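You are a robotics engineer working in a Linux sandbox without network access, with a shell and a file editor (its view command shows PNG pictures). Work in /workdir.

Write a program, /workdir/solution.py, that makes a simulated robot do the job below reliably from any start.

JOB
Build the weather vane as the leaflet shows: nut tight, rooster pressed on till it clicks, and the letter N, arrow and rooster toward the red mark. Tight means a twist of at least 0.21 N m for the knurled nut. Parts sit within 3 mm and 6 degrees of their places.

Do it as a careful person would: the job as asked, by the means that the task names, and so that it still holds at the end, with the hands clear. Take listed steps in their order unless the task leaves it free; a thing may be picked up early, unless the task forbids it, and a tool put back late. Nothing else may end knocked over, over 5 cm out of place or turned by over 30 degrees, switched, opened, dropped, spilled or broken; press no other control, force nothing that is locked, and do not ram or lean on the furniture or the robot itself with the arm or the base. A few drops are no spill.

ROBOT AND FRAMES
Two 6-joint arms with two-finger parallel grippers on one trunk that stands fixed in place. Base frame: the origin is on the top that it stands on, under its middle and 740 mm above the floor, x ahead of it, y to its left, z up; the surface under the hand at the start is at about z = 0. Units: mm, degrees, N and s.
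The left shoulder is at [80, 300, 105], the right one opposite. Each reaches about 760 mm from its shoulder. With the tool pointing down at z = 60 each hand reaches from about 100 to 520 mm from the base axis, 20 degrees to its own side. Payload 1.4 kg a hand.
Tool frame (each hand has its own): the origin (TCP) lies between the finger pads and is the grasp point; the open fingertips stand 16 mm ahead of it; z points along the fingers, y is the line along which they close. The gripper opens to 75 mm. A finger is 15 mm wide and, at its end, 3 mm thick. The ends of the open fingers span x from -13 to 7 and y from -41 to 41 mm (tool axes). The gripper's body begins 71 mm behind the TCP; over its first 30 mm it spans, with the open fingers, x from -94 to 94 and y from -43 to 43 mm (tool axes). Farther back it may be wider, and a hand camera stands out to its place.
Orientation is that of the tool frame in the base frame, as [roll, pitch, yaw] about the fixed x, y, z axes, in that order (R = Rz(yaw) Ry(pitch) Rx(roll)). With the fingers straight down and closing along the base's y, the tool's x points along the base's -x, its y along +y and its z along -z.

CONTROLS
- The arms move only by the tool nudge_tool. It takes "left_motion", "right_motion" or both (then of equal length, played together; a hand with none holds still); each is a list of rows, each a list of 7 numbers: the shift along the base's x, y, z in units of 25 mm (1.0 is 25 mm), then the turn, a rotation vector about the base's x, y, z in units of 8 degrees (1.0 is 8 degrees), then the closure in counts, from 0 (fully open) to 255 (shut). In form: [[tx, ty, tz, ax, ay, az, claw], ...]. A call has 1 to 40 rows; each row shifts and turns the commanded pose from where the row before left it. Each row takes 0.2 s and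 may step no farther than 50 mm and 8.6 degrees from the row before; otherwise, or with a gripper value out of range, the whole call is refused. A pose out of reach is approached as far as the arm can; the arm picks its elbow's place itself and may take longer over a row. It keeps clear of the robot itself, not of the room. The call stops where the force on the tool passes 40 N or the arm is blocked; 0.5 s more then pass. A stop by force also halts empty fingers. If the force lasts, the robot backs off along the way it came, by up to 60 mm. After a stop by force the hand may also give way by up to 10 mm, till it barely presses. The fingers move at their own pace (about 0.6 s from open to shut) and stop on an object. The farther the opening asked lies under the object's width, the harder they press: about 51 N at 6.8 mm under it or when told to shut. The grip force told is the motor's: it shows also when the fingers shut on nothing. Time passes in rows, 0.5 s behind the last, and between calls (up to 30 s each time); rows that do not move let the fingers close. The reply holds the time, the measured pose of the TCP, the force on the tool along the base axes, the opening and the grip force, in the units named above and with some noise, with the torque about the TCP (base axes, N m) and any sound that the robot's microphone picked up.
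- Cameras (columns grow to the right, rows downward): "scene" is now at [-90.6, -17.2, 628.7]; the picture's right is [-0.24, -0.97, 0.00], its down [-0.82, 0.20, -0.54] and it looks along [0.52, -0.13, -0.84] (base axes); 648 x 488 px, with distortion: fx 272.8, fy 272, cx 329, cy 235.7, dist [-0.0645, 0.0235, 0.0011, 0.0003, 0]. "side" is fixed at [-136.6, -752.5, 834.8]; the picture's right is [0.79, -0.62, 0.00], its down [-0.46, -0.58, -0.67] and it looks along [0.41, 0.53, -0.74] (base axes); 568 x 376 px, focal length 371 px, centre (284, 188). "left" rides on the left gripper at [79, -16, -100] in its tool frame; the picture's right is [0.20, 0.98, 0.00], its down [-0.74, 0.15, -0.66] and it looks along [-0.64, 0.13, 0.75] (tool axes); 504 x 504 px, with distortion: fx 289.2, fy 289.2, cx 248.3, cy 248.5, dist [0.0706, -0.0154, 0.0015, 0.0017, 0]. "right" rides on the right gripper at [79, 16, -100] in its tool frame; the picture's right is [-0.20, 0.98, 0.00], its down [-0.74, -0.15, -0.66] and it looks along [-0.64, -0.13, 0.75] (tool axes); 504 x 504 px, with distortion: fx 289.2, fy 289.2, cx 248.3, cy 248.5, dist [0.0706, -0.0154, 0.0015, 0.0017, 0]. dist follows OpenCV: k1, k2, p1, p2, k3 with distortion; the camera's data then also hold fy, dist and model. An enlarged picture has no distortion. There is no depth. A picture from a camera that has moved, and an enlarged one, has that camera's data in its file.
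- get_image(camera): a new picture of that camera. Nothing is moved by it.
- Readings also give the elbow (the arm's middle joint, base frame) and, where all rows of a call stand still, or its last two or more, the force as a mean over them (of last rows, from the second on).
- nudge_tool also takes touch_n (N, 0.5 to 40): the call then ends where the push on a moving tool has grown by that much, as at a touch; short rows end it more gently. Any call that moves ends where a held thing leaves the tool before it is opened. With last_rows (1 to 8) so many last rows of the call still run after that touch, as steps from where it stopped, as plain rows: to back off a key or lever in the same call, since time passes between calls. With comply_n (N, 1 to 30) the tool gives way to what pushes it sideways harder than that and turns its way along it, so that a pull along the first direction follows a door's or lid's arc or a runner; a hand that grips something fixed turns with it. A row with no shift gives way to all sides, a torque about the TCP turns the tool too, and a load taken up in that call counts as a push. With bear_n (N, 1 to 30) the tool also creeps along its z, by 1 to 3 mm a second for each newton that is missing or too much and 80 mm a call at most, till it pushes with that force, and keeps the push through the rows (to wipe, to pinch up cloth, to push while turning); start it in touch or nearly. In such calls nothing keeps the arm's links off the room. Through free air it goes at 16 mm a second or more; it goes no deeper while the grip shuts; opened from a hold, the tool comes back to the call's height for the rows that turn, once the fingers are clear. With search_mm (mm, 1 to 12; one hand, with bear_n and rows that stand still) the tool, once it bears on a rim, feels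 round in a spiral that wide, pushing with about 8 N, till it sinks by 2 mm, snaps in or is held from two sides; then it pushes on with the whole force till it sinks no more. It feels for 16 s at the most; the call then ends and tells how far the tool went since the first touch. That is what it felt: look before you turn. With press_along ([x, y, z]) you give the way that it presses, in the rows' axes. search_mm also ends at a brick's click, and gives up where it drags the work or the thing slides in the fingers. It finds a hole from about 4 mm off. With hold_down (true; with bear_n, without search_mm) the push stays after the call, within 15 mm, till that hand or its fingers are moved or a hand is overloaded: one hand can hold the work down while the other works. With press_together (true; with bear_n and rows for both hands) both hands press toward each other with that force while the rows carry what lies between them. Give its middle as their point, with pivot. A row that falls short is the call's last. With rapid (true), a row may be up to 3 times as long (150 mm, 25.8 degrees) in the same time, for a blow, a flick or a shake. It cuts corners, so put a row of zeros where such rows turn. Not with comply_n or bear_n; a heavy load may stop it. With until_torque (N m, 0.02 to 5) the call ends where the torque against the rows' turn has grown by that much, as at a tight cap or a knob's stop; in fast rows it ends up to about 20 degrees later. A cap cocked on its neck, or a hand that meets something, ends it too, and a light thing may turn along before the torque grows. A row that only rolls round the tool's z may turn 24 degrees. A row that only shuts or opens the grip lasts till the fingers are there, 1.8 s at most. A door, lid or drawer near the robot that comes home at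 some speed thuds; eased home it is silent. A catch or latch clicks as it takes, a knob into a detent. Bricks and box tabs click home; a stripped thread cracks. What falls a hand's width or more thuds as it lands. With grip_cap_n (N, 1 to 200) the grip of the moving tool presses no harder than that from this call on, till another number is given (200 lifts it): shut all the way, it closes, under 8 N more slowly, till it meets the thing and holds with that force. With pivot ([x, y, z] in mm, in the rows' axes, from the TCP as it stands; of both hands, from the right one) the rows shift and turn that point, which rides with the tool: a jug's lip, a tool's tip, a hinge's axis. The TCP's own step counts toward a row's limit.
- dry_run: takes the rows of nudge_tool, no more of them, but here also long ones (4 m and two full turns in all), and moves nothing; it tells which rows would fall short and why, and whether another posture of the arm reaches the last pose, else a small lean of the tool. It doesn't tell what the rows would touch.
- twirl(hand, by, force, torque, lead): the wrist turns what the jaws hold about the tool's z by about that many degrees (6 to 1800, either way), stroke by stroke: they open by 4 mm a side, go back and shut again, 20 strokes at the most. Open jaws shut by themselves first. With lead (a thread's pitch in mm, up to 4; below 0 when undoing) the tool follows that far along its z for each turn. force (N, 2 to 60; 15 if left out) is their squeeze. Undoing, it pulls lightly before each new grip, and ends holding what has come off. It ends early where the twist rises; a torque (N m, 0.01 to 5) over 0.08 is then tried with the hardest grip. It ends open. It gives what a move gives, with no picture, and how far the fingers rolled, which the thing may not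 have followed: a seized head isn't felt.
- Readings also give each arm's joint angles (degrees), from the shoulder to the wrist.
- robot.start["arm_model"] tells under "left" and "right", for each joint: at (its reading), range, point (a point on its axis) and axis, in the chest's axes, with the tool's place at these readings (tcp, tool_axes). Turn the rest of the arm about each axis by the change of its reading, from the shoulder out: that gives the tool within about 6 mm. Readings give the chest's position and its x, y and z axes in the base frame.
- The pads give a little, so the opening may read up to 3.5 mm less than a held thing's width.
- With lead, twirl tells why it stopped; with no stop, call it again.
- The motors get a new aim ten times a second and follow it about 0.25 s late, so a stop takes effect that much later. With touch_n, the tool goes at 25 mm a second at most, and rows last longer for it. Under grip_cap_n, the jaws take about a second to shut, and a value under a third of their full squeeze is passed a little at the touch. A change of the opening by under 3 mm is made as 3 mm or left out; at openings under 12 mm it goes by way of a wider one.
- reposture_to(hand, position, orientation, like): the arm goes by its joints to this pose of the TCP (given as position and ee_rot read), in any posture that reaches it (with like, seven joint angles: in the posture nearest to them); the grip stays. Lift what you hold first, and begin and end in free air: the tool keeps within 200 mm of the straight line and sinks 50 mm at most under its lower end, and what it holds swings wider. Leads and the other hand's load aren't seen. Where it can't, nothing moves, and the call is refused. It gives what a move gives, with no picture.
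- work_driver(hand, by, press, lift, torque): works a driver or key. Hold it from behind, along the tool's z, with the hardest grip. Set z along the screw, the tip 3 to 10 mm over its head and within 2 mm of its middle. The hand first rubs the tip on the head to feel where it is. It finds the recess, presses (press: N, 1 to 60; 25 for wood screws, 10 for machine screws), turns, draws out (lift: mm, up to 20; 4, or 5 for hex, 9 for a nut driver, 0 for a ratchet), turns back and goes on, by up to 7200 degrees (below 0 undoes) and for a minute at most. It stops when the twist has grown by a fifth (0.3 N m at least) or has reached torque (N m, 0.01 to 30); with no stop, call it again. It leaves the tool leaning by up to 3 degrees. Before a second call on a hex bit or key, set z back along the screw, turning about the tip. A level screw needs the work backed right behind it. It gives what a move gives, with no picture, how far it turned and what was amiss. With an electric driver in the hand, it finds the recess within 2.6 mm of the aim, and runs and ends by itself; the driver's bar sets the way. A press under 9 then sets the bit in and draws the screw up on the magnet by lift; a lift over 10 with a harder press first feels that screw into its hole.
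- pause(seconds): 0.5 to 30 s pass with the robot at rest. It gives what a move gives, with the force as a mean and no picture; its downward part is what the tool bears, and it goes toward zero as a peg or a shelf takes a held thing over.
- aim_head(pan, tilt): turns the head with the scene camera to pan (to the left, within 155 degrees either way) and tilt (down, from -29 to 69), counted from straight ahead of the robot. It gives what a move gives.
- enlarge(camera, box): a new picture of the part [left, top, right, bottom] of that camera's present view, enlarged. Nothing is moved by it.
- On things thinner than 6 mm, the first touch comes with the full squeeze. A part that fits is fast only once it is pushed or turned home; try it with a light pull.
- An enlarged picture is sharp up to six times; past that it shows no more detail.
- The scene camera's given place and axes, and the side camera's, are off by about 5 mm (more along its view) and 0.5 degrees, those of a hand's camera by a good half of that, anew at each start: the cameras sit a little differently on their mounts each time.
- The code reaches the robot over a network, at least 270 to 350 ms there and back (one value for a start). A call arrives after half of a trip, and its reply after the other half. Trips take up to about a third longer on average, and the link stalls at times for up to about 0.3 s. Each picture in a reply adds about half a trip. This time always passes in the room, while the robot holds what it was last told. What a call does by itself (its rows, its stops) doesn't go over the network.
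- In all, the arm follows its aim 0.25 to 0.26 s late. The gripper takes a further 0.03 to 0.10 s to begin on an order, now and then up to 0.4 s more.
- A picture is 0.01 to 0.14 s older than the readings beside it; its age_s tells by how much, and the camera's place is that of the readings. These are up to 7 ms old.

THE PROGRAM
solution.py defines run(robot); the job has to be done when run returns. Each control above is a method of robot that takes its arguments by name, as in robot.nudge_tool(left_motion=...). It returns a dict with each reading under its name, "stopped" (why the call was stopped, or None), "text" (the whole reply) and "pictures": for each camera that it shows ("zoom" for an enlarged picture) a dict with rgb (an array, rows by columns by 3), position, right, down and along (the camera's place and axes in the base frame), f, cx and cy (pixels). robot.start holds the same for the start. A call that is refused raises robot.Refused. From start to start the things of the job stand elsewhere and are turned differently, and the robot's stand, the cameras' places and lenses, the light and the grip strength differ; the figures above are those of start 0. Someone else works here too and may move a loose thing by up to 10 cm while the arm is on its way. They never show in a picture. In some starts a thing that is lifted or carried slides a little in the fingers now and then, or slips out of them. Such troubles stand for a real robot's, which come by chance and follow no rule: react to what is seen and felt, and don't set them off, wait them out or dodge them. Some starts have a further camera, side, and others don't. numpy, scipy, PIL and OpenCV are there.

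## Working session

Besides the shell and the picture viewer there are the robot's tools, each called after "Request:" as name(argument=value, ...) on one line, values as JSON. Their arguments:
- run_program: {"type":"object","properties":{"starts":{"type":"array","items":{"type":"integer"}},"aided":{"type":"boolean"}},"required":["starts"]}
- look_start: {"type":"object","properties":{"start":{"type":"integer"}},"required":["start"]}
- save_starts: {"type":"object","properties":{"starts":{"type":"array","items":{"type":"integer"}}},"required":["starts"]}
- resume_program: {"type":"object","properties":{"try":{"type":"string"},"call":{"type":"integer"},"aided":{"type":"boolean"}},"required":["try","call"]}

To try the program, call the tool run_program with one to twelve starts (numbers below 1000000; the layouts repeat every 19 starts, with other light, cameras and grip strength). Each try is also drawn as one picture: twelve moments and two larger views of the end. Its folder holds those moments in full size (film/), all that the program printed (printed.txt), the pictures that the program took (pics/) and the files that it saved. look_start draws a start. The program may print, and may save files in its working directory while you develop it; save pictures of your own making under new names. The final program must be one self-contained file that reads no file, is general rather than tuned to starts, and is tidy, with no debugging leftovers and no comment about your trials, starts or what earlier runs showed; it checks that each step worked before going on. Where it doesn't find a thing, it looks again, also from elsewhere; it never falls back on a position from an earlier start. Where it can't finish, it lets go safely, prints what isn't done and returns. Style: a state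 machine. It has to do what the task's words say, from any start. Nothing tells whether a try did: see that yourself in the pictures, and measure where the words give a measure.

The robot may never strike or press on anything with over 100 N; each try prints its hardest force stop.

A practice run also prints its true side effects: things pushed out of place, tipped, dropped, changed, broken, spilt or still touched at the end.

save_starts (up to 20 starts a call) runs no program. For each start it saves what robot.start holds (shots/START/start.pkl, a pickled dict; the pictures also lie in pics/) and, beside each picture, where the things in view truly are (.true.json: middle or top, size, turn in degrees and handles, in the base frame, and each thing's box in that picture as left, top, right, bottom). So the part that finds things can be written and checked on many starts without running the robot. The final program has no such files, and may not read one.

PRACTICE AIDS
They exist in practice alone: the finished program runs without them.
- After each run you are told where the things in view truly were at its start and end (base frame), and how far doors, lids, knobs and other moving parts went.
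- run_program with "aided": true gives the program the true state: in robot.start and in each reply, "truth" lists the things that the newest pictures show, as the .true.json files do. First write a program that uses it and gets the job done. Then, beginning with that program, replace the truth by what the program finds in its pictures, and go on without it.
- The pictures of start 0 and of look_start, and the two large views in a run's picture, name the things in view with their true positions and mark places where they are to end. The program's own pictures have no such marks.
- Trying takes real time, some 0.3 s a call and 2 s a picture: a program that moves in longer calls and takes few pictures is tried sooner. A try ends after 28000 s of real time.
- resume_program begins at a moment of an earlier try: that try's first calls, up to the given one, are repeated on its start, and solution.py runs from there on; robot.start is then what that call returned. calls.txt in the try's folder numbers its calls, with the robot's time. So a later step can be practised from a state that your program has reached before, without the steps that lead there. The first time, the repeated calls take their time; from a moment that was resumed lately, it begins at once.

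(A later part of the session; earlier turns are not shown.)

```bash
cd /workdir && cat src/s50_rig.py src/s55_grips.py
```

```text
# ---------------------------------------------------------------- moving and looking

PLAY = {"base": 0, "holder": (0.8, 0.8, 0, 0, 0, 0.4), "mast": (0.25, 0.25, 0.1, 0.6, 0.6, 1),
        "cross": (0.3, 0.3, 0.2, 0.8, 0.8, 1.5), "arrow": (0.3, 0.3, 0.2, 0.8, 0.8, 2)}
LOW_THINGS = 40  # travel stays above whatever may lie unseen on the table


def claw_for(gap):
    return int(np.clip(round(255 * (1 - gap / 75)), 0, 255))


def eased(poses, mm, degrees):
    """Poses along a densely given path, one to a row, beginning and ending slowly."""
    steps = np.array([difference(b, a) for a, b in zip(poses, poses[1:])])
    along = np.r_[0, np.cumsum(np.maximum(norm(steps[:, :3]) / mm, norm(steps[:, 3:]) / degrees) + 1e-9)]
    count = 1
    while (speeds := np.minimum(np.minimum(np.arange(count) + 1, count - np.arange(count)) / 3, 1)).sum() < along[-1]:
        count += 1
    places = np.interp(np.cumsum(speeds) / speeds.sum() * along[-1], along, np.arange(len(poses)))
    return [moved(poses[k], steps[k] * (place - k)) for place, k in zip(places, np.minimum(places.astype(int), len(steps) - 1))]


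class Rig:
    """The robot together with all that is believed about it and about the things around it."""

    def __init__(self, robot):
        self.robot, self.belief, self.snaps = robot, Belief(), 0
        self.things = {name: Thing(self.belief, name) for name in SHAPES}
        self.arms = {hand: Arm(self.belief, hand, robot.start) for hand in HANDS}
        self.cameras = {name: Camera(self.belief, name, robot.start["pictures"][name], self.arms.get(name))
                        for name in ("scene", *HANDS)}

    def other(self, arm):
        return self.arms[HANDS[arm.hand == "right"]]

    def note(self, reply):
        for arm in self.arms.values():
            arm.update(reply)
        self.snaps += "snap" in reply["text"]
        return reply

    # Moves. Poses are true poses of the tool unless they are called readings.

    def play(self, arm, readings, **options):
        """Leads the arm's aim through these readings, one to a row; the reply of the last call is returned."""
        steps = [difference(b, a) for a, b in zip([arm.aim] + readings, readings)]
        rows = [[float(value) for value in (*step[:3] / 25, *step[3:] / 8, arm.claw)] for step in steps]
        for first in range(0, len(rows), 40):
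            reply = self.note(self.robot.nudge_tool(**{arm.hand + "_motion": rows[first:first + 40]}, **options))
            arm.aim = arm.read if reply["stopped"] else readings[:first + 40][-1]
            if arm.load and not arm.holding():
                raise Trouble(f"the {arm.load.name} slipped out of the fingers")
            if reply["stopped"] and options:
                break
            if reply["stopped"]:
                raise Trouble(f"the {arm.hand} arm {reply['stopped']}")
        return reply

    def push(self, arm, *poses, mm=15, degrees=5, **options):
        """Moves the aim straight from pose to pose, whether or not the soft arm can follow."""
        return self.play(arm, eased([arm.aim] + [arm.reading_for(where) for where in poses], mm, degrees), **options)

    def glide(self, arm, *poses, **options):
        """Moves a tool that is in free air straight from pose to pose, making up for what it trails its aim."""
        arm.aim = arm.read
        return self.push(arm, *poses, **options)

    def relax(self, arm):
        """Takes back what the aim has been pushed beyond the tool."""
        self.play(arm, eased([arm.aim, arm.read], 8, 3))

    def settle(self, arm, where, mm=0.6, tries=4):
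        """Corrects for sag and friction until the tool rests at the pose."""
        wound = np.zeros(6)
        for _ in range(tries):
            off = difference(arm.reading_for(where), arm.read)
            if norm(off[:3]) < mm and norm(off[3:]) < mm:
                break
            self.glide(arm, where)
            wound += difference(arm.aim, arm.read)
            if norm(wound[:3]) > 10:
                arm.aim = moved(arm.read, wound)
                raise Trouble(f"something is in the way of the {arm.hand} hand")

    def solids(self, *without):
        return [solid for thing in self.things.values() if thing not in without for solid in thing.solids()]

    def space(self, arm, gap=None, postures=()):
        """The room for this arm's travel, with what it holds; the other arm is going to take the postures."""
        load = as_balls(carry(arm.load.relative(), arm.load.shape.hull(10)), 3) if arm.load else np.zeros((0, 4))
        return Space(arm.hand, round(arm.gap if gap is None else gap), self.solids(arm.load),
                     [self.other(arm).true_joints(), *postures], load, LOW_THINGS)

    def travel(self, arm, where, gap=None, stop_short=False):
        """Takes the tool clear of everything to a pose, or only to the start of the last, straight stretch.

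        The fingers take the new gap only after the hand has backed out into the open.
        """
        space, speed = self.space(arm, gap), (30, 6) if arm.load else (42, 8)
        out, before = self.space(arm).way_out(arm.pose(), space), space.way_out(where, space)
        ends = backward(arm.hand, np.array([out, before]))
        way = space.route(*ends, 22) or space.route(*ends, 12)
        if way is None:
            raise Trouble(f"there is no clear way for the {arm.hand} arm")
        if norm(difference(out, arm.pose())) > 3:
            self.glide(arm, out, mm=20)
        corners, readings = [arm.joints] + [arm.joints_for(forward(arm.hand, joints)) for joints in way], []
        for a, b in zip(corners, corners[1:]):
            readings += eased([forward(arm.hand, joints) for joints in np.linspace(a, b, int(np.abs(b - a).max() / 3) + 2)], *speed)
        if not stop_short:
            readings += eased([readings[-1], arm.reading_for(where)], 20, 5)
        arm.aim, arm.claw = arm.read, arm.claw if gap is None else claw_for(gap)
        self.play(arm, readings)

    def grip(self, arm, gap, **options):
        arm.claw = claw_for(gap)
        return self.play(arm, [arm.aim], **options)

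    # Looks.

    def picture(self, camera, points=None, margin=10):
        """A new picture, enlarged around the points if there are any."""
        if points is None:
            view = View(self.robot.get_image(camera=camera.name)["pictures"][camera.name])
        else:
            view = View(self.robot.enlarge(camera=camera.name, box=camera.box(points, margin))["pictures"]["zoom"])
        if camera.arm:
            camera.arm.set_read(view.given @ inverse(camera.mount))
        else:
            camera.mount = view.given
        for arm in self.arms.values():
            if arm is camera.arm or arm.load:
                arm.refresh()
        return view

    def faces(self, without=None):
        """All that can hide a thing from a camera."""
        return np.vstack([arm.faces() for arm in self.arms.values() if arm is not without]
                         + [carry(thing.pose(), thing.shape.faces) for thing in self.things.values()
                            if thing is not without and thing.known() and thing.name not in ("can", "leaflet")])

    def match(self, camera, view, thing, doubt=0):
        """Lays a thing on a picture, allowing that it has moved by the doubt (mm and degrees, in its parent's axes)."""
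        expected, covariance = self.belief.expect(lambda: inverse(camera.pose()) @ thing.pose())
        covariance += model_noise(expected)
        eye = inverse(camera.pose())
        root = np.kron(np.eye(2), (eye @ thing.parent.pose() if thing.parent else eye)[:3, :3]) * doubt
        match = Match(view, thing.shape, expected, covariance + root @ root.T, carry(eye, self.faces(thing)))
        match.surprise = match.distance(covariance)
        return match

    def observe(self, camera, view, thing, doubt=None, least=0.55):
        """Learns a thing's pose from a picture, where it is expected or else within the doubt; tells whether it was seen."""
        match, moved_by = self.match(camera, view, thing), None
        if doubt is not None and match.count and (match.found < 0.8 or match.surprise > 4):
            wider = self.match(camera, view, thing, doubt)
            if wider.found > match.found + (-0.01 if match.surprise > 4 else 0.08):
                match, moved_by = wider, doubt
        if match.found < least or match.count < 25:
            return False
        if moved_by is not None:
            self.belief.loosen(thing.name, moved_by, thing.anchor[:3, :3].T)
        elif match.surprise > 3.5:
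            self.belief.loosen((camera.name, "drift" if camera.arm else "mount"), Arm.DRIFT)
            self.unsettle(thing)
        self.belief.learn(lambda: inverse(camera.pose()) @ thing.pose(), match.pose, match.information, match.pull,
                          model_noise(match.pose))
        return True

    def unsettle(self, thing):
        """A thing has been touched: it, and all that bears it, may have shifted within its play."""
        for bearer in thing.bearers():
            self.belief.loosen(bearer.name, PLAY.get(bearer.name, (0.3, 0.3, 0.2, 0.7, 0.7, 1)))

    def calibrate_camera(self, arm):
        """Finds how a hand's camera sits on its mount from the fingers in its picture."""
        camera, fingers = self.cameras[arm.hand], finger_shape(arm.gap)
        view = self.picture(camera, carry(arm.pose(), fingers.hull()), 12)
        match = Match(view, fingers, *self.belief.expect(lambda: inverse(camera.seat())), np.zeros((0, 3, 3)))
        if match.found > 0.5:
            self.belief.learn(lambda: inverse(camera.seat()), match.pose, match.information, match.pull,
                              np.diag(np.square([0.2, 0.6, 0.8, 0.5, 0.5, 0.3])))
        return match.found > 0.5


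# ---------------------------------------------------------------- the leaflet's steps and how each part can be held

ANY_TURN = range(0, 360, 15)
QUARTERS = (0, 90, 180, 270)
MAST_TIP = 176
STANDOFF = shift(z=-50)


class Hold:
    """A grip on a part: the tool's pose in the part's frame, the part's width there, and how unwelcome the grip is."""

    def __init__(self, name, centre, yaw, tilt, ahead, width, spare, cost):
        self.name, self.tool = name, tool_pose(centre, yaw, tilt) @ shift(z=-ahead)
        self.tilt, self.width, self.opening, self.cost = tilt, width, min(width + spare, 75), cost

    def tightness(self):
        """The cost of how near the open hand comes to the part itself; it is infinite where they would touch."""
        points = as_balls(carry(inverse(self.tool), SHAPES[self.name].hull(4)), 0)
        hand, body = (gaps(balls, points).min() for balls in (hand_balls("right", self.opening), BODY_BALLS))
        return max(1 - body / 22, 0) ** 2 if hand > 1.5 and body > 7 else np.inf

    @functools.lru_cache(None)
    def shortfall(self, height):
        """How far above its seat, at this height on the mast, the hand has to stop before its palm meets the tip."""
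        balls = place_balls(self.tool[:3, 3] + height * UP, self.tool[:3, :3], BODY_BALLS)
        rises = np.arange(0, 200, 2)
        apart = SHAPES["mast"].solids[-1].distance(balls[:, :3] + rises[:, None, None] * UP) - balls[:, 3]
        return rises[np.argmax(apart.min(1) > 4)]


def holds(name, centres, yaws, tilts, aheads, width, spare=24, best=35, cost=0.0):
    """A family of holds; the first centre, the first depth and the best tilt are the most welcome."""
    return [Hold(name, centre, yaw, tilt, ahead, width, spare, cost + 0.1 * k + 0.15 * n + abs(tilt - best) / 80)
            for k, centre in enumerate(centres) for yaw in yaws for tilt in tilts for n, ahead in enumerate(aheads)]


def heights(*zs, x=0.0):
    return [(x, 0, z) for z in zs]


class Part:
    """A step of the leaflet: the part goes to its seat on the host, which it first meets at the entry height above it."""

    def __init__(self, name, host, seat, entry, same, *families):
        self.name, self.host, self.seat, self.entry, self.same = name, host, seat, entry, same
        self.holds = [hold for family in families for hold in holds(name, *family)]


def on_mast(name, height, same, *families):
    return Part(name, "mast", shift(z=height), MAST_TIP - height, same, *families)


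def on_cross(name, bearing, turn, edges, same=(0,)):
    """A letter is held by its faces or by its edges, which lie at these two places along it."""
    return Part(name, "cross", spin(bearing) @ shift(85.2, 0, 18) @ spin(turn - bearing), 13, same,
                (heights(22, 16), (0, 180), range(-20, 72, 4), (4, 9), 6, 24, 30),
                (heights(17, x=np.mean(edges)), (90, 270), range(-20, 72, 4), (6, 10), np.ptp(edges), 15, 33, 0.3))


TILTS = range(-30, 64, 4)
PARTS = {part.name: part for part in (
    Part("mast", "base", shift(z=55.5), 32, QUARTERS, (heights(60, 45, 75, 90, 105), [0], range(24, 92, 4), [0], 12, 28, 62)),
    on_mast("sleeve", 5, ANY_TURN, (heights(16), [0], TILTS, [5], 28)),
    on_mast("large ball", 30, ANY_TURN, (heights(25), [0], TILTS, [3], 56)),
    on_mast("cross", 80, QUARTERS, (heights(18), [0], TILTS, [11], 24.8)),
    on_cross("S", 180, 0, (-14.9, 15)), on_cross("N", 0, 0, (-15, 15)),
    on_cross("W", 90, 90, (-20.2, 20.2), (0, 180)), on_cross("E", 270, 90, (-13.2, 14.8)),
    on_mast("small ball", 104, ANY_TURN, (heights(16), [0], TILTS, [5], 40)),
    on_mast("nut", 142, ANY_TURN, (heights(9), [0], TILTS, [12], 30.7, 24, 30)),
    on_mast("arrow", 150, (0,), (heights(39), (90, 270), TILTS, [9], 21.8, 24, 40),
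            (heights(22), (0, 180), TILTS, [6], 21.7, 24, 30, 0.3)),
    Part("rooster", "arrow", shift(z=46), 12, (0,), (heights(40, 33, 47, 27), (0, 180), range(22, 80, 2), (4, 9, 14), 8, 24, 50)))}


# ---------------------------------------------------------------- choosing arm, hold and way

class Berth:
    """Where a part can be stood: a seat on a host (None is the table), met at the entry height, with its turns' costs."""

    def __init__(self, host, seat, entry, turns, final=False):
        self.host, self.seat, self.entry, self.turns, self.final = host, seat, entry, turns, final

    def pose(self):
        return self.host.pose() @ self.seat if self.host else self.seat

    def threaded(self):
        return self.host is not None and self.host.name == "mast"

    def mouth(self):
        """The height over the seat at which the host ends."""
        return self.entry if self.threaded() else 0

    def shortfall(self, hold):
        return hold.shortfall(self.seat[2, 3]) if self.threaded() else 0

    def deep_enough(self, hold):
        """The height over the seat from which a part that is let go finds the rest of its way."""
        return self.shortfall(hold) + 8 if self.threaded() else 0.5 * self.entry

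    def receive(self, thing, turn):
        """The thing has been put here; a turn that makes no difference to it is left out."""
        seat = self.seat if turn in PARTS[thing.name].same else self.seat @ spin(turn)
        thing.put(self.host, seat, (0.5, 0.5, 0.7, 1.2, 1.2, 2.5) if self.host else ON_TABLE, self.entry)


class End:
    """One end of a carry for one arm: for each hold, the ways (lists of tool poses) by which that end can be served."""

    def __init__(self, arm, space, holds, turns, ways, costs, spare=None, least=3.5):
        self.space, self.holds, self.turns, self.spare, self.least, self.known = space, holds, list(turns), spare, least, {}
        self.joints, room = backward(arm.hand, ways), arm.room(ways).min(-1)
        twisted = np.square(self.joints[..., 4:] / 100).sum(-1).max(-1)
        self.costs = np.where(room > least, costs + 2 * np.maximum(1 - room / 18, 0) ** 2 + 0.5 * twisted, np.inf)
        self.bounds = self.costs.min(1)

    def best(self, k):
        """The least cost for a hold, now with clearance, and the turn that has it."""
        if k not in self.known:
            hold, best = self.holds[k], (np.inf, None)
            for n in np.argsort(self.costs[k]):
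                if self.costs[k, n] < best[0] - 0.05 and self.costs[k, n] + hold.tightness < best[0] - 0.05:
                    gap = hold.opening if self.spare is None else min(hold.width + self.spare, 75)
                    clear = self.space.clearance(self.joints[k, n], gap, 4).min()
                    cost = self.costs[k, n] + hold.tightness + 2 * max(1 - clear / 20, 0) ** 2
                    if clear > self.least and cost < best[0]:
                        best = cost, self.turns[n]
            self.known[k] = best
        return self.known[k]


def pick_end(arm, space, part, where, entry):
    grips = np.array([where @ spin(side) for side in part.same]) @ np.array([hold.tool for hold in part.holds])[:, None]
    ways = np.stack([grips @ STANDOFF, grips @ shift(z=-22), grips, shift(z=entry + 10) @ grips], 2)
    return End(arm, space, part.holds, part.same, ways, 0)


def place_end(arm, space, holds, berth, least=3.5):
    goals = np.array([berth.pose() @ spin(turn) for turn in berth.turns]) @ np.array([hold.tool for hold in holds])[:, None]
    shortfalls = np.array([[berth.shortfall(hold)] for hold in holds])
    low, high = goals.copy(), shift(z=berth.entry + 10) @ goals
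    low[..., 2, 3] += shortfalls
    ways = np.stack([high, (low + high) / 2, low, low @ shift(z=-35)], 2)
    return End(arm, space, holds, berth.turns, ways, shortfalls / 25 + list(berth.turns.values()), 12, least)


class Leg:
    """One carry: which arm takes the part, with which hold, from which side, to which berth and at which turn there."""

    def __init__(self, cost=np.inf, arm=None, hold=None, side=0, berth=None, turn=0):
        self.cost, self.arm, self.hold, self.side, self.berth, self.turn = cost, arm, hold, side, berth, turn


def best_leg(picks, places, berth, limit=np.inf):
    """The cheapest carry between two ends, each given for both arms; its cost is infinite if none is under the limit."""
    best = Leg()
    options = [(pick.bounds[k] + places[arm].bounds[k] + hold.cost, arm.hand, k, arm, hold)
               for arm, pick in picks.items() for k, hold in enumerate(pick.holds)]
    for bound, _, k, arm, hold in sorted(options):
        if bound >= min(best.cost, limit):
            break
        first, side = picks[arm].best(k)
        if first + places[arm].bounds[k] + hold.cost < min(best.cost, limit):
            second, turn = places[arm].best(k)
            if first + second + hold.cost < min(best.cost, limit):
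                best = Leg(first + second + hold.cost, arm, hold, side, berth, turn)
    return best


def resting_places(rig, part):
    """Berths at which a part can be set down, to be taken up in another way."""
    if part.name in LETTER_OUTLINES:
        return [Berth(rig.things["holder"], SLOTS["mast"] @ spin(turn), 13, {0: 0}) for turn in ANY_TURN]
    if part.name in SLOTS:
        return [Berth(rig.things["holder"], SLOTS[part.name], part.entry, {turn: 0}) for turn in (0, 180)]
    thing, found = rig.things[part.name], []
    solids, points = rig.solids(thing) + STAND, thing.shape.hull(15)
    turns = [0] if thing.shape.round else range(0, 360 // len(part.same), 30)
    for spot, turn in itertools.product(grid(range(220, 580, 50), range(-500, 501, 50), 0), turns):
        seat = pose(rz(turn), spot)
        if (clear := min(solid.distance(carry(seat, points)).min() for solid in solids)) > 25:
            found.append((min(clear, 70), Berth(None, seat, 0, dict.fromkeys(part.same, 0))))
    found.sort(key=lambda entry: norm(entry[1].seat[:3, 3] - rig.things["base"].pose()[:3, 3]) / 8 - entry[0])
    return [berth for _, berth in found[:80]]


def plan_leg(rig, part, goal, turning=(), detour=2.0):
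    """The next carry for a part: straight to the goal, or to a resting place where that is easier by the detour."""
    thing = rig.things[part.name]
    spaces = {arm: Space(arm.hand, 75, rig.solids(thing, *turning)) for arm in rig.arms.values()}

    def picks(where, entry):
        return {arm: pick_end(arm, space, part, where, entry) for arm, space in spaces.items()}

    def places(berth):
        return {arm: place_end(arm, space, part.holds, berth) for arm, space in spaces.items()}

    source, target = picks(thing.pose(), thing.entry), places(goal)
    best = best_leg(source, target, goal)
    least = best.cost - detour
    floor = min(end.bounds.min() for end in target.values())
    for berth in resting_places(rig, part) if least > floor + 0.5 else ():
        first = best_leg(source, places(berth), berth, least - floor)
        if first.arm and (second := best_leg(picks(berth.pose(), berth.entry), target, goal, least - first.cost)).arm:
            best, least = first, first.cost + second.cost - 0.1
    if best.arm is None:
        raise Trouble(f"no hand can bring the {part.name} to its place")
    return best


def plan_placing(rig, part, leg):
    """The leg once more, for the hold as it has turned out: to its berth if that is still in reach, else to a resting place."""
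    arm, hold = leg.arm, copy.copy(leg.hold)
    hold.tool = inverse(arm.load.relative())
    space = Space(arm.hand, 75, rig.solids(arm.load))
    for berths in (lambda: [leg.berth], lambda: resting_places(rig, part)):
        for berth in berths():
            cost, turn = place_end(arm, space, [hold], berth, -1).best(0)
            if turn is not None:
                return Leg(cost, arm, hold, 0, berth, turn)
    raise Trouble(f"the {part.name} cannot be put anywhere")
```

```bash
cd /workdir && cat src/s58_search.py src/s60_skills.py
```

```text
# ---------------------------------------------------------------- looking at things and finding them

IN_SLOT = (0.6, 0.6, 0.5, 1.5, 1.5, 2)
OBSTACLES = ("can", "leaflet", "stand")
FOLDED, RAISED = (-25, 92, 70, 0, 0), (20, 45, 70, 0, 0)


def park(rig, arm, swing=40, posture=FOLDED):
    """Takes the arm up high at its own side."""
    options = np.array([(-SIDE[arm.hand] * (swing + more), *posture) for more in (0, 15, -15, 30, -30)], float)
    joints = options[np.argmax(np.minimum(rig.space(arm).clearance(options), 38))]
    if np.abs(arm.true_joints() - joints).max() > 8:
        rig.travel(arm, forward(arm.hand, joints), None if arm.load else 75)


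def look(rig, camera, doubts, around=None, margin=8, least=0.55):
    """One enlarged picture of some things, each with its doubt; returns those that were seen."""
    view = rig.picture(camera, np.vstack([thing.points() for thing in doubts]) if around is None else around, margin)
    return [thing for thing, doubt in doubts.items() if rig.observe(camera, view, thing, doubt, least)]


def facing(camera, point, yaw, tilt, distance):
    """The tool pose at which the hand's camera has a point in good view."""
    where = tool_pose((0, 0, 0), yaw, tilt)
    return shift(*point - carry(where @ camera.seat(), unit((0, -0.3, 1)) * distance)) @ where


def bearing_of(vector):
    return np.arctan2(vector[1], vector[0]) / DEG


def go_to_see(rig, arm, points, options, costs, postures=()):
    """Takes a free hand's camera to the cheapest of the options (yaw, tilt, distance) that shows the points, if any does."""
    camera = rig.cameras[arm.hand]
    poses = np.array([facing(camera, points.mean(0), *option) for option in options])
    joints = backward(arm.hand, poses)
    space, faces = rig.space(arm, 75, postures), rig.faces(arm)
    best, least = None, np.inf
    for k in np.argsort(costs, kind="stable"):
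        if costs[k] < least and joint_room(arm.hand, joints[k]) > 7 and space.clearance(joints[k])[0] > 30:
            eye = inverse(poses[k] @ camera.seat())
            cost = costs[k] + 4 * hidden(carry(eye, points), carry(eye, faces), 25).mean()
            if cost < least:
                best, least = poses[k], cost
    if best is not None:
        rig.travel(arm, best, 75)
        return camera


def views_of(rig, arm, points, *wishes):
    """Takes a hand's camera to views near the wished ones (yaw from straight out, tilt, distance), one after the other."""
    changes = grid((0, -20, 20, -45, 45), (0, -12, 12, -25, 25, 40), (0, 50, 110, 180))
    for wish in wishes:
        options = changes + wish + (bearing_of(points.mean(0) - SHOULDER[arm.hand]), 0, 0)
        if camera := go_to_see(rig, arm, points, options, norm(changes / (20, 12, 50))):
            yield camera


def all_views(rig):
    """Cameras on the table: the head's, with the arms at several places so that nothing stays behind them, then the hands'."""
    for swing, posture in ((40, FOLDED), (15, RAISED), (85, FOLDED)):
        for arm in rig.arms.values():
            park(rig, arm, swing, posture)
        for pan in (-15, -60, 35):
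            rig.note(rig.robot.aim_head(pan=pan, tilt=58))
            yield rig.cameras["scene"]
    for arm in rig.arms.values():
        for reach, bearing in itertools.product((420, 220), (-80, -40, 0, 40, 80)):
            spot = SHOULDER[arm.hand] * (1, 1, 0) + rz(bearing)[:, 0] * reach
            yield from views_of(rig, arm, spot + circle(60, 20), (0, 15, 330))
        park(rig, arm)


def scan(rig, camera, things):
    """Searches one wide picture for things that stand on the table; each find is checked in an enlarged picture."""
    view, eye = rig.picture(camera), camera.pose()
    maps = colour_maps(view, eye, uncovered(view, eye, rig.faces()))
    for thing in things:
        before, obstacle = thing.anchor, thing.name in OBSTACLES
        more = [np.c_[carry(other.anchor, LOOKS[name][:, :3]), LOOKS[name][:, 3:]]
                for name, other in rig.things.items() if other.parent is thing and name in LOOKS]
        for score, where in candidates(view, eye, maps * uncovered(view, eye, rig.faces()), PATTERNS[thing.name], more):
            if score < (0.7 if obstacle else 0.55):
                break
            thing.put(None, where, ON_TABLE)
            if obstacle or look(rig, camera, {thing: None}, margin=25, least=0.42 if more and score > 0.75 else 0.5):
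                rig.belief.loosen(thing.name, (3, 3, 0.3, 0.1, 0.1, 0.7))
                break
            thing.anchor, thing.lost = before, True


def search(rig, things, first=()):
    """Looks for lost things, with the first cameras and then from ever more places; obstacles may well be absent."""
    for count, camera in enumerate(itertools.chain(first, all_views(rig))):
        scan(rig, camera, [thing for thing in things if thing.lost])
        missing = [thing.name for thing in things if thing.lost and (thing.name not in OBSTACLES or count < 5)]
        if not missing:
            return
    raise Trouble("nowhere to be seen: " + ", ".join(missing))


def redness(view, camera, thing, point):
    pixel = view.project(carry(inverse(camera.pose()) @ thing.pose(), point + circle(5, 0)))
    red, green, _ = np.log(sample(view.rgb, pixel[None])[0].mean(0) + 8)
    return red - green


def calibrate(rig):
    """Learns the arms' errors by looking at the base from several sides, and makes sure on which side its red mark is."""
    base, north = rig.things["base"], 0
    for arm in rig.arms.values():
        mounted, seen = False, 0
        park(rig, rig.other(arm))
        for camera in views_of(rig, arm, carry(base.pose(), circle(40, 20)),
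                               (0, 15, 260), (-55, 15, 230), (0, 45, 220), (55, 15, 230), (0, -10, 230)):
            mounted = mounted or rig.calibrate_camera(arm)
            view = rig.picture(camera, base.points(), 15 if seen else 50)
            if rig.observe(camera, view, base, least=0.5):
                seen += 1
                north += redness(view, camera, base, (55, 0, 14)) - redness(view, camera, base, (-55, 0, 14))
        if seen < 2:
            raise Trouble(f"the {arm.hand} hand's camera did not find the base")
    if north < 0:
        base.pass_to(None, spin(180))


# ---------------------------------------------------------------- picking and placing

SLID = np.array([2.5, 0.5, 2.5, 1.5, 4, 1.5])  # how far a thing may slide between the fingers, in the tool's axes
NUDGED = np.array([4, 4, 0.5, 1, 1, 4])
ASKEW = np.array([1, 1, 4, 3, 3, 5])
HOVER = 12
WEIGHTS = {"mast": 2.3}  # N


def hosts(thing):
    """The doubts with which to look at a host and at what bears it; only the arrow can turn freely."""
    return {bearer: np.array([0, 0, 0, 0, 0, 12]) if bearer.name == "arrow" else None
            for bearer in (thing.bearers()[-2:] if thing else ())}


def reach_for(rig, thing, leg):
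    """Brings the open fingers round a part, looking twice on the way, since it may have been moved."""
    arm, tool = leg.arm, leg.hold.tool
    thing.pass_to(thing.parent, spin(leg.side))
    planned, lowest = thing.pose(), thing.bearers()[0]
    rig.travel(arm, planned @ tool @ STANDOFF, leg.hold.opening, stop_short=True)
    beside = [other for other in rig.things.values() if thing.parent and other.parent is thing.parent and other is not thing]
    doubts = {**hosts(thing.parent), **dict.fromkeys(beside), thing: NUDGED}
    for stages in ((50, 24), (0,)):
        if thing not in look(rig, rig.cameras[arm.hand], doubts, thing.points(), 20):
            lowest.lost = lowest.name != "base"
            raise Trouble(f"the {thing.name} is not where it was")
        if norm(thing.pose()[:3, 3] - planned[:3, 3]) > 15:
            raise Trouble(f"the {thing.name} has moved")
        rig.glide(arm, *[thing.pose() @ tool @ shift(z=-back) for back in stages], mm=12)
    rig.settle(arm, thing.pose() @ tool, 1.2)


def take(rig, thing, leg):
    """Shuts the fingers, which centre and square the part, and lifts it free."""
    arm, hold = leg.arm, leg.hold
    rig.grip(arm, 0, grip_cap_n=200)
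    if abs(arm.gap - hold.width + 1.2) > 3.3:
        rig.grip(arm, hold.opening)
        raise Trouble(f"the fingers missed the {thing.name}")
    parent, anchor = thing.parent, thing.relative()
    if parent:
        rig.unsettle(parent)
    thing.pass_to(arm)
    arm.load, arm.grasp = thing, arm.gap
    squared = 0 if thing.shape.sphere else 1
    rig.belief.loosen(thing.name, (0.7, 3, 0.7, 1 + 2 * squared, 1.5, 1 + 2 * squared), thing.anchor[:3, :3].T)
    rig.belief.learn(lambda: thing.relative() @ hold.tool, np.eye(4), np.diag([0, 2, 0, 2 * squared, 0, 2 * squared]))
    if not draw_up(rig, arm, thing.entry + 16, WEIGHTS.get(thing.name, 0.5)):
        arm.load = None
        thing.put(parent, anchor, ON_TABLE / 4, thing.entry)
        rig.grip(arm, hold.opening)
        raise Trouble(f"the {thing.name} is stuck")


def draw_up(rig, arm, height, weight):
    """Lifts the held part straight up; the joints' aims lead for its weight, since a sagging wrist wedges it in its slot."""
    start, point = arm.read, arm.load.relative()[:3, 3]
    joints = backward(arm.hand, np.array([shift(z=rise) @ start for rise in np.r_[0, np.arange(0, height, 3), height]]))
    for pull in (weight, weight + 2.5):
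        way = [forward(arm.hand, q - give(arm.hand, q, point) * pull) for q in joints]
        rig.play(arm, way[:2] + eased(way[1:], 8, 3))
        if norm(arm.read[:3, 3] - start[:3, 3] - height * UP) < 7.5 + 2 * (pull - weight):
            return True
        rig.play(arm, eased([way[-1], way[0], start], 8, 3))
    return False


def look_at_load(rig, arm):
    """Finds how the part lies in the fingers, where it may have slid."""
    return any(look(rig, rig.cameras[arm.hand], {arm.load: SLID * wide}, margin=12 * wide) for wide in (1, 3))


def goal_of(leg, rise, aside=(0, 0)):
    """The tool's pose when the held part is this far above its seat."""
    return leg.berth.pose() @ spin(leg.turn) @ shift(*aside, rise) @ inverse(leg.arm.load.relative())


def offset(leg):
    """How far the held part is beside its berth, and how far above."""
    at = (inverse(leg.berth.pose()) @ leg.arm.load.pose())[:3, 3]
    return norm(at[:2]), at[2]


def watch(rig, leg):
    """Sends the other hand to where its camera sees the berth across this hand's line of sight; returns the cameras."""
    arm, berth = leg.arm, leg.berth
    points = carry(berth.pose(), circle(12, berth.mouth()) + np.arange(-2, 6)[:, None] * UP * 3)
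    along = bearing_of(points.mean(0) - rig.cameras[arm.hand].pose()[:3, 3])
    options = grid(range(-180, 180, 15), (20, 32, 44, 55, 65), (170, 220, 280, 350, 430))
    costs = 2.5 * np.cos((options[:, 0] - along) * DEG) ** 2 + np.abs(options[:, 1] - 48) / 40 + options[:, 2] / 200
    low = goal_of(leg, berth.shortfall(leg.hold))
    camera = go_to_see(rig, rig.other(arm), points, options, costs, backward(arm.hand, np.array([low, low @ STANDOFF])))
    return [camera or head_on(rig, points.mean(0)), rig.cameras[arm.hand]]


def head_on(rig, point):
    rig.note(rig.robot.aim_head(pan=float(bearing_of(point - rig.cameras["scene"].pose()[:3, 3])), tilt=45))
    return rig.cameras["scene"]


def inspect(rig, leg, cameras):
    """Looks at the held part together with what it goes on."""
    thing, host = leg.arm.load, leg.berth.host
    around = carry(thing.pose(), np.vstack([circle(15, -35), circle(15, 40)]))
    seen = []
    for wide in (1, 3):
        for camera in cameras if wide == 1 else cameras + [head_on(rig, around.mean(0))]:
            seen += look(rig, camera, {**hosts(host), thing: SLID * wide}, around, 20 * wide)
        if thing in seen and host in seen:
            return
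    raise Trouble(f"the {host.name if thing in seen else thing.name} is not to be seen")


def line_up(rig, leg, cameras, rise, aside):
    """Brings the held part down to this height over its seat, step by step, until it is seen to be in line."""
    arm = leg.arm
    for _ in range(6):
        inspect(rig, leg, cameras)
        off = difference(goal_of(leg, rise, aside), arm.pose())
        at = (inverse(leg.berth.pose() @ spin(leg.turn)) @ arm.load.pose())[:3, 3]
        if norm(at[:2] - aside) < 0.9 and abs(at[2] - rise) < 2 and norm(off[3:]) < 1.5:
            break
        rig.settle(arm, goal_of(leg, rise + 3 * (norm(at[:2] - aside) > 3), aside), tries=3)


def lower(rig, leg, aside=(0, 0)):
    """Takes the part down as far as the hand can go, or until it touches."""
    rises = np.linspace(offset(leg)[1], leg.berth.shortfall(leg.hold) - 2, 6)[1:]
    rig.push(leg.arm, *[goal_of(leg, rise, aside) for rise in rises], mm=5, touch_n=15)
    if leg.berth.host:
        rig.unsettle(leg.berth.host)


def lift_clear(rig, arm, berth, above=HOVER):
    """Lifts the held part straight up if it is in or on the berth."""
    at = (inverse(berth.pose()) @ arm.load.pose())[:3, 3]
    if norm(at[:2]) < 25 and at[2] < berth.entry + above - 2:
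        rig.glide(arm, *[shift(z=rise) @ arm.pose() for rise in np.linspace(0, berth.entry + above - at[2], 5)], mm=8)


def let_go(rig, leg):
    arm, thing = leg.arm, leg.arm.load
    rig.relax(arm)
    arm.load = None
    leg.berth.receive(thing, leg.turn)
    rig.grip(arm, leg.hold.width + 12)
    rig.glide(arm, arm.pose() @ shift(z=-35), mm=10)


def confirm(rig, thing, cameras):
    """Whether a part is seen where it has been put: by these cameras, or else from other places."""
    def others():
        yield head_on(rig, thing.pose()[:3, 3])
        for arm in rig.arms.values():
            park(rig, rig.other(arm))
            yield from views_of(rig, arm, thing.points(), (-40, 35, 200), (40, 35, 200))

    doubts = {**hosts(thing.parent), thing: ASKEW if thing.parent else NUDGED}
    return any(thing in look(rig, camera, doubts, thing.points(), 20, 0.6) for camera in itertools.chain(cameras, others()))
```

```bash
cd /workdir && cat src/s65_turn.py src/s70_job.py
```

```text
# ---------------------------------------------------------------- tightening the nut

NUT_SEAT, NUT_PITCH = 135.7, 1.25
NUT_HOLDS = holds("nut", heights(9), [0], range(14, 54, 4), [12], 30.7, 14, 30)
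TIGHT = 0.38  # N m beyond the arm's friction


def about(frame, angles, tool):
    """The tool's poses as it turns, with a frame, about that frame's upright axis."""
    return np.array([frame @ spin(angle) for angle in angles]) @ tool


def plan_strokes(rig):
    """The arm, the hold and the ends of the longest arc through which a hand can turn the nut."""
    mast, turns = rig.things["mast"], np.arange(0, 360, 5)
    solids = rig.solids(mast, rig.things["nut"], rig.things["small ball"])
    best, most = None, 0
    for arm, hold in itertools.product(rig.arms.values(), NUT_HOLDS):
        low, high = (about(mast.pose() @ shift(z=z), turns, hold.tool) for z in (NUT_SEAT, NUT_SEAT + 8))
        clear = Space(arm.hand, round(hold.opening), solids).clearance(backward(arm.hand, low))
        good = (np.minimum(arm.room(low), arm.room(high)) > 5) & (clear > 8)
        length = -5
        for k in range(2 * len(turns)):
            length = length + 5 if good[k % len(turns)] else -5
            if length >= 40 and (worth := min(length, 130) - 40 * hold.cost) > most:
                spare = max(length - 110, 0) / 2
                best, most = (arm, hold, 5 * k - spare, 5 * k - length + spare), worth
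    if best is None:
        raise Trouble("no hand can turn the nut")
    return best


class Wrench:
    """A hand that turns the nut clockwise, stroke by stroke, from the first angle to the last."""

    def __init__(self, rig):
        self.rig, self.nut, self.mast = rig, rig.things["nut"], rig.things["mast"]
        self.arm, self.hold, self.first, self.last = plan_strokes(rig)
        self.friction = [0.05]

    def height(self):
        return self.nut.relative()[2, 3]

    def arc(self, *angles):
        return about(self.mast.pose() @ shift(z=self.height()), np.linspace(angles[0], angles[-1], 16), self.hold.tool)

    def angle(self):
        middle = (self.first + self.last) / 2
        return middle + wrap(heading(inverse(self.mast.pose()) @ self.arm.pose() @ inverse(self.hold.tool)) - middle)

    def look(self):
        self.rig.unsettle(self.mast)
        self.nut.put(self.mast, shift(z=self.height()), (0.4, 0.4, 1.5, 1, 1, 1), MAST_TIP - NUT_SEAT)
        doubts = {self.mast: None, self.rig.things["small ball"]: None, self.nut: ASKEW}
        return self.nut in look(self.rig, self.rig.cameras[self.arm.hand], doubts, self.nut.points(), 30)

    def come(self):
        middle = (self.first + self.last) / 2
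        park(self.rig, self.rig.other(self.arm))
        self.rig.travel(self.arm, self.arc(middle)[0] @ shift(z=-35), self.hold.opening)
        if not self.look():
            raise Trouble("the nut is not to be seen on the mast")
        self.rig.glide(self.arm, self.arc(middle)[0], mm=10)

    def open_at(self, angle):
        self.rig.grip(self.arm, self.hold.opening)
        self.rig.glide(self.arm, *self.arc(self.angle(), angle), mm=30, degrees=8)

    def shut(self, force):
        self.rig.grip(self.arm, 0, grip_cap_n=force)
        if abs(self.arm.gap - self.hold.width + 1) > 4:
            self.rig.grip(self.arm, self.hold.opening)
            raise Trouble("the fingers missed the nut")

    def stroke(self, sink):
        """One light stroke that bears down a little; tells whether the nut resisted."""
        self.shut(30)
        poses = [shift(z=-sink * min(k / 5, 1)) @ where for k, where in enumerate(self.arc(self.first, self.last))]
        stopped = self.rig.push(self.arm, *poses, degrees=7, until_torque=0.15)["stopped"]
        self.nut.anchor = shift(z=NUT_PITCH * (self.angle() - self.first) / 360) @ self.nut.anchor
        if not stopped:
            self.friction.append(self.arm.torque[2])
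        return bool(stopped)

    def pull(self):
        """Turns on in small steps with the hardest grip; returns the greatest twist that the nut took."""
        self.rig.settle(self.arm, self.arc(self.first)[0], 1)
        self.shut(200)
        friction, most = max(np.median(self.friction), 0), 0
        for angle in np.arange(self.first - 3, self.last, -3):
            self.rig.play(self.arm, [self.arm.reading_for(self.arc(angle)[0])] * 3)
            most = max(most, self.arm.torque[2] - friction)
            if most > TIGHT or self.arm.torque[2] - friction < most - 0.12:
                break
        self.rig.relax(self.arm)
        return most

    def leave(self):
        self.open_at((self.first + self.last) / 2)
        self.rig.glide(self.arm, self.arm.pose() @ shift(z=-35), mm=10)


def tighten(rig):
    wrench, pulls = Wrench(rig), []
    wrench.come()
    resisted, turned = False, 0
    while turned < 12 * 360:
        wrench.open_at(wrench.first)
        if resisted or turned % 500 < wrench.first - wrench.last:
            wrench.look()
        if resisted and wrench.height() < NUT_SEAT + 1.8:
            pulls.append(wrench.pull())
            if pulls[-1] > TIGHT or len(pulls) > 2 and max(pulls) > 0.27:
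                return wrench.leave()
        else:
            resisted = wrench.stroke(2.5 if wrench.height() > PARTS["nut"].seat[2, 3] - 1 else 0.8)
        turned += wrench.first - wrench.last
    wrench.leave()
    raise Trouble("the nut does not come tight")


# ---------------------------------------------------------------- pressing the rooster on and turning the arrow

def press(rig, arm):
    """Presses the held part straight down, ever harder, until it clicks; the joints' aims lead so that it stays upright."""
    start, snaps, force = backward(arm.hand, arm.aim), rig.snaps, 0
    lead = give(arm.hand, start, arm.load.relative()[:3, 3])
    try:
        while rig.snaps == snaps and force < 30 and joint_room(arm.hand, start + lead * force) > -3:
            rig.play(arm, [forward(arm.hand, start + lead * (force + more)) for more in (0.75, 1.5, 1.5, 1.5)])
            force += 1.5
    finally:
        rig.relax(arm)
    return rig.snaps > snaps


@functools.lru_cache
def prods(way):
    """Tool poses, in the arrow's frame, at which the shut fingertips touch one of its fins to turn it this way (1 or -1)."""
    solids = SHAPES["arrow"].solids + [solid.at(PARTS["rooster"].seat) for solid in SHAPES["rooster"].solids]
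    balls, found = hand_balls("right", 0), []
    for x, slant, tilt in grid((-88, 102), range(-90, 91, 30), (25, 35, 45, 57, 70)):
        tool = tool_pose((x, 0, 21), 90 * way * np.sign(x) + slant, tilt) @ shift(z=-14)
        tools = about(np.eye(4), -way * np.arange(0, 12, 0.2), tool)
        centres = place_balls(tools[:, :3, 3], tools[:, :3, :3], balls)[..., :3]
        apart = np.min([solid.distance(centres) for solid in solids], 0) - balls[:, 3]
        touch = np.argmax(apart.min(1) > 0)
        if touch and apart[touch, balls[:, 2] < -40].min() > 6:
            found.append(tools[touch])
    return np.array(found)


def plan_swing(rig, angle):
    """The arm and the tool poses of the push that turns the arrow farthest toward this angle."""
    arrow, way = rig.things["arrow"], np.sign(angle)
    turning = [thing for thing in rig.things.values() if arrow in thing.bearers()]
    angles = np.r_[-12 * way, -6 * way, np.linspace(0, angle, int(abs(angle) / 6) + 2)]
    where, still = arrow.pose(), rig.solids(*turning)
    rooms = [still + [solid.at(where @ spin(turn) @ inverse(where)) for thing in turning for solid in thing.solids()]
             for turn in angles[2:]]
    poses = about(where, angles, prods(way)[:, None])
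    best, most = (None, None), 0
    for arm in rig.arms.values():
        slack = np.minimum.accumulate(arm.room(poses), 1)[:, 2:]
        bounds = np.where(slack > 4, np.abs(angles[2:]) + np.minimum(slack, 20), 0)
        for k in np.argsort(-bounds.max(1)):
            if bounds[k].max() <= most:
                break
            joints, clear = backward(arm.hand, poses[k]), np.inf
            for n in np.flatnonzero(bounds[k]):
                clear = min(clear, Space(arm.hand, 0, still).clearance(joints[n + 2])[0],
                            3 * Space(arm.hand, 0, rooms[n]).clearance(joints[n])[0])
                if clear < 12:
                    break
                if n and (worth := bounds[k, n] - max(30 - clear, 0)) > most:
                    best, most = (arm, poses[k, :n + 3]), worth
    return best


def arrow_heading(rig):
    return heading(inverse(rig.things["base"].pose()) @ rig.things["arrow"].pose())


def swing(rig, wanted, slack):
    """Turns the arrow on its pin until its heading on the base is the wanted one."""
    arrow = rig.things["arrow"]
    for _ in range(10):
        off = wrap(wanted - arrow_heading(rig))
        if abs(off) < slack:
            return
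        arm, poses = plan_swing(rig, off)
        if arm is None:
            arm, poses = plan_swing(rig, off - 360 * np.sign(off))
        if arm is None:
            raise Trouble("no hand reaches the arrow")
        park(rig, rig.other(arm))
        tools = inverse(arrow.pose()) @ poses
        rig.travel(arm, poses[0], 0)
        look(rig, rig.cameras[arm.hand], hosts(arrow), arrow.points())
        before = arrow.pose()
        rig.settle(arm, before @ tools[1], 1)
        rig.push(arm, *before @ tools[2:], mm=6, degrees=3.5)
        turned = heading(inverse(before) @ arm.pose() @ inverse(tools[2]))
        arrow.put(arrow.parent, arrow.relative() @ spin(turned), (0.5, 0.5, 0.3, 1, 1, 4), arrow.entry)
        rig.unsettle(arrow.parent)
        rig.glide(arm, about(arrow.pose(), [-10 * np.sign(turned)], inverse(arrow.pose()) @ arm.pose())[0], mm=10)
        if not confirm(rig, arrow, [rig.cameras[arm.hand]]):
            raise Trouble("the arrow is not to be seen on the mast")
    raise Trouble("the arrow does not stay at its heading")


# ---------------------------------------------------------------- the job

DITHER = ((0, 0), (0, 0), (1.5, 0), (-1.5, 0), (0, 1.5), (0, -1.5))
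MOST_SETBACKS = 10  # for one step of the leaflet


class Job:
    """The state machine: each state does one step, checks it, and returns the next state."""

    def __init__(self, robot):
        self.rig, self.todo, self.setbacks = Rig(robot), list(PARTS.values()), 0
        self.home = self.wake  # where to go on after a setback
        self.leg = self.origin = self.cameras = self.tries = None
        for name, slot in SLOTS.items():
            self.rig.things[name].put(self.rig.things["holder"], slot, IN_SLOT, PARTS[name].entry)

    def run(self, state):
        while state:
            try:
                state = state()
            except (Trouble, self.rig.robot.Refused) as trouble:
                print(f"{state.__name__}: {trouble}")
                self.setbacks += 1
                state = None if state == self.give_up else self.recover if self.setbacks <= MOST_SETBACKS else self.give_up

    @property
    def part(self):
        return self.todo[0]

    @property
    def thing(self):
        return self.rig.things[self.part.name]

    def goal(self, turns=None):
        part = self.part
        if turns is None:
            turns = {turn: abs(wrap(turn)) / 180 for turn in ANY_TURN} if part.name == "arrow" else dict.fromkeys(part.same, 0)
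        return Berth(self.rig.things[part.host], part.seat, part.entry, turns, True)

    def wake(self):
        self.home = self.survey
        for arm in self.rig.arms.values():
            at = arm.pose()[:3, 3]
            self.rig.glide(arm, tool_pose(at + 20 * UP), tool_pose((at[0] - 20, at[1], 270), 0, 35))
        return self.survey

    def survey(self):
        search(self.rig, [self.rig.things[name] for name in PATTERNS])
        calibrate(self.rig)
        self.home = self.choose
        return self.choose

    def choose(self):
        """Plans how the next part gets to its place."""
        if not self.thing.known():
            return self.find
        if self.part.name == "rooster":
            return self.offer_arrow
        self.leg = plan_leg(self.rig, self.part, self.goal())
        return self.pick

    def find(self):
        search(self.rig, [self.thing.bearers()[0]], [self.rig.cameras[self.leg.arm.hand]])
        return self.choose

    def offer_arrow(self):
        """Turns the arrow to where a hand can best bring the rooster to it."""
        turns = {turn: (turn != 0) * 0.5 + abs(wrap(turn)) / 200 for turn in ANY_TURN}
        leg = plan_leg(self.rig, self.part, self.goal(turns), turning=[self.rig.things["arrow"]])
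        if leg.berth.final and leg.turn:
            swing(self.rig, arrow_heading(self.rig) + leg.turn, 4)
        self.leg = plan_leg(self.rig, self.part, self.goal()) if leg.berth.final else leg
        return self.pick

    def pick(self):
        park(self.rig, self.rig.other(self.leg.arm))
        reach_for(self.rig, self.thing, self.leg)
        self.origin = Berth(self.thing.parent, self.thing.relative(), self.thing.entry, {0: 0})
        take(self.rig, self.thing, self.leg)
        return self.carry

    def carry(self):
        """Takes the part over its berth, or to a resting place if it has slid so far that the berth is out of reach."""
        look_at_load(self.rig, self.leg.arm)
        self.leg = plan_placing(self.rig, self.part, self.leg)
        park(self.rig, self.rig.other(self.leg.arm))
        self.rig.travel(self.leg.arm, goal_of(self.leg, self.leg.berth.entry + HOVER))
        self.cameras = watch(self.rig, self.leg) if self.leg.berth.host else [self.rig.cameras[self.leg.arm.hand]]
        return self.insert if self.leg.berth.host else self.set_down

    def set_down(self):
        look_at_load(self.rig, self.leg.arm)
        self.rig.settle(self.leg.arm, goal_of(self.leg, 6), 1)
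        lower(self.rig, self.leg)
        return self.release

    def insert(self):
        """Lines the part up and lowers it until it is seen to have gone in."""
        rig, leg, berth = self.rig, self.leg, self.leg.berth
        for aside in DITHER:
            line_up(rig, leg, self.cameras, berth.entry + 4, aside)
            lower(rig, leg, aside)
            inspect(rig, leg, self.cameras)
            beside, rise = offset(leg)
            if beside < 3.5 and rise < berth.deep_enough(leg.hold):
                return self.click if berth.final and self.part.name == "rooster" else self.release
            rig.relax(leg.arm)
            lift_clear(rig, leg.arm, berth, 7)
        raise Trouble(f"the {self.part.name} does not go in")

    def click(self):
        if not press(self.rig, self.leg.arm):
            raise Trouble("the rooster did not click")
        return self.release

    def release(self):
        let_go(self.rig, self.leg)
        return self.check

    def check(self):
        """A part that is not seen where it was put is searched for; one that sits badly is taken up again."""
        thing, berth = self.thing, self.leg.berth
        if not confirm(self.rig, thing, self.cameras):
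            thing.forget()
            raise Trouble(f"the {thing.name} is not where it was put")
        if not berth.final:
            return self.choose
        off = inverse(berth.seat) @ thing.relative()
        if norm(off[:2, 3]) > 3 or off[2, 3] > (6 if thing.name == "nut" else 3) or lean(off) > 6:
            raise Trouble(f"the {thing.name} does not sit right")
        self.home = {"nut": self.tighten, "rooster": self.point}.get(thing.name, self.next_step)
        return self.home

    def tighten(self):
        tighten(self.rig)
        return self.next_step

    def point(self):
        swing(self.rig, 0, 1.8)
        return self.next_step

    def next_step(self):
        self.todo.pop(0)
        self.setbacks, self.home = 0, self.choose if self.todo else self.finish
        return self.home

    def finish(self):
        for arm in self.rig.arms.values():
            park(self.rig, arm)

    def recover(self):
        """Gets the arms out of any push, and goes on with what they still hold."""
        for arm in self.rig.arms.values():
            load, arm.load = arm.load, None
            self.rig.relax(arm)
            if load and arm.holding():
                arm.load = load
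                for berth in (self.origin, self.leg.berth):
                    lift_clear(self.rig, arm, berth)
                return self.carry
            if load:
                load.forget()
        return self.home

    def give_up(self):
        print("Not done:", ", ".join(part.name for part in self.todo))
        return self.finish


def run(robot):
    job = Job(robot)
    job.run(job.wake)
```

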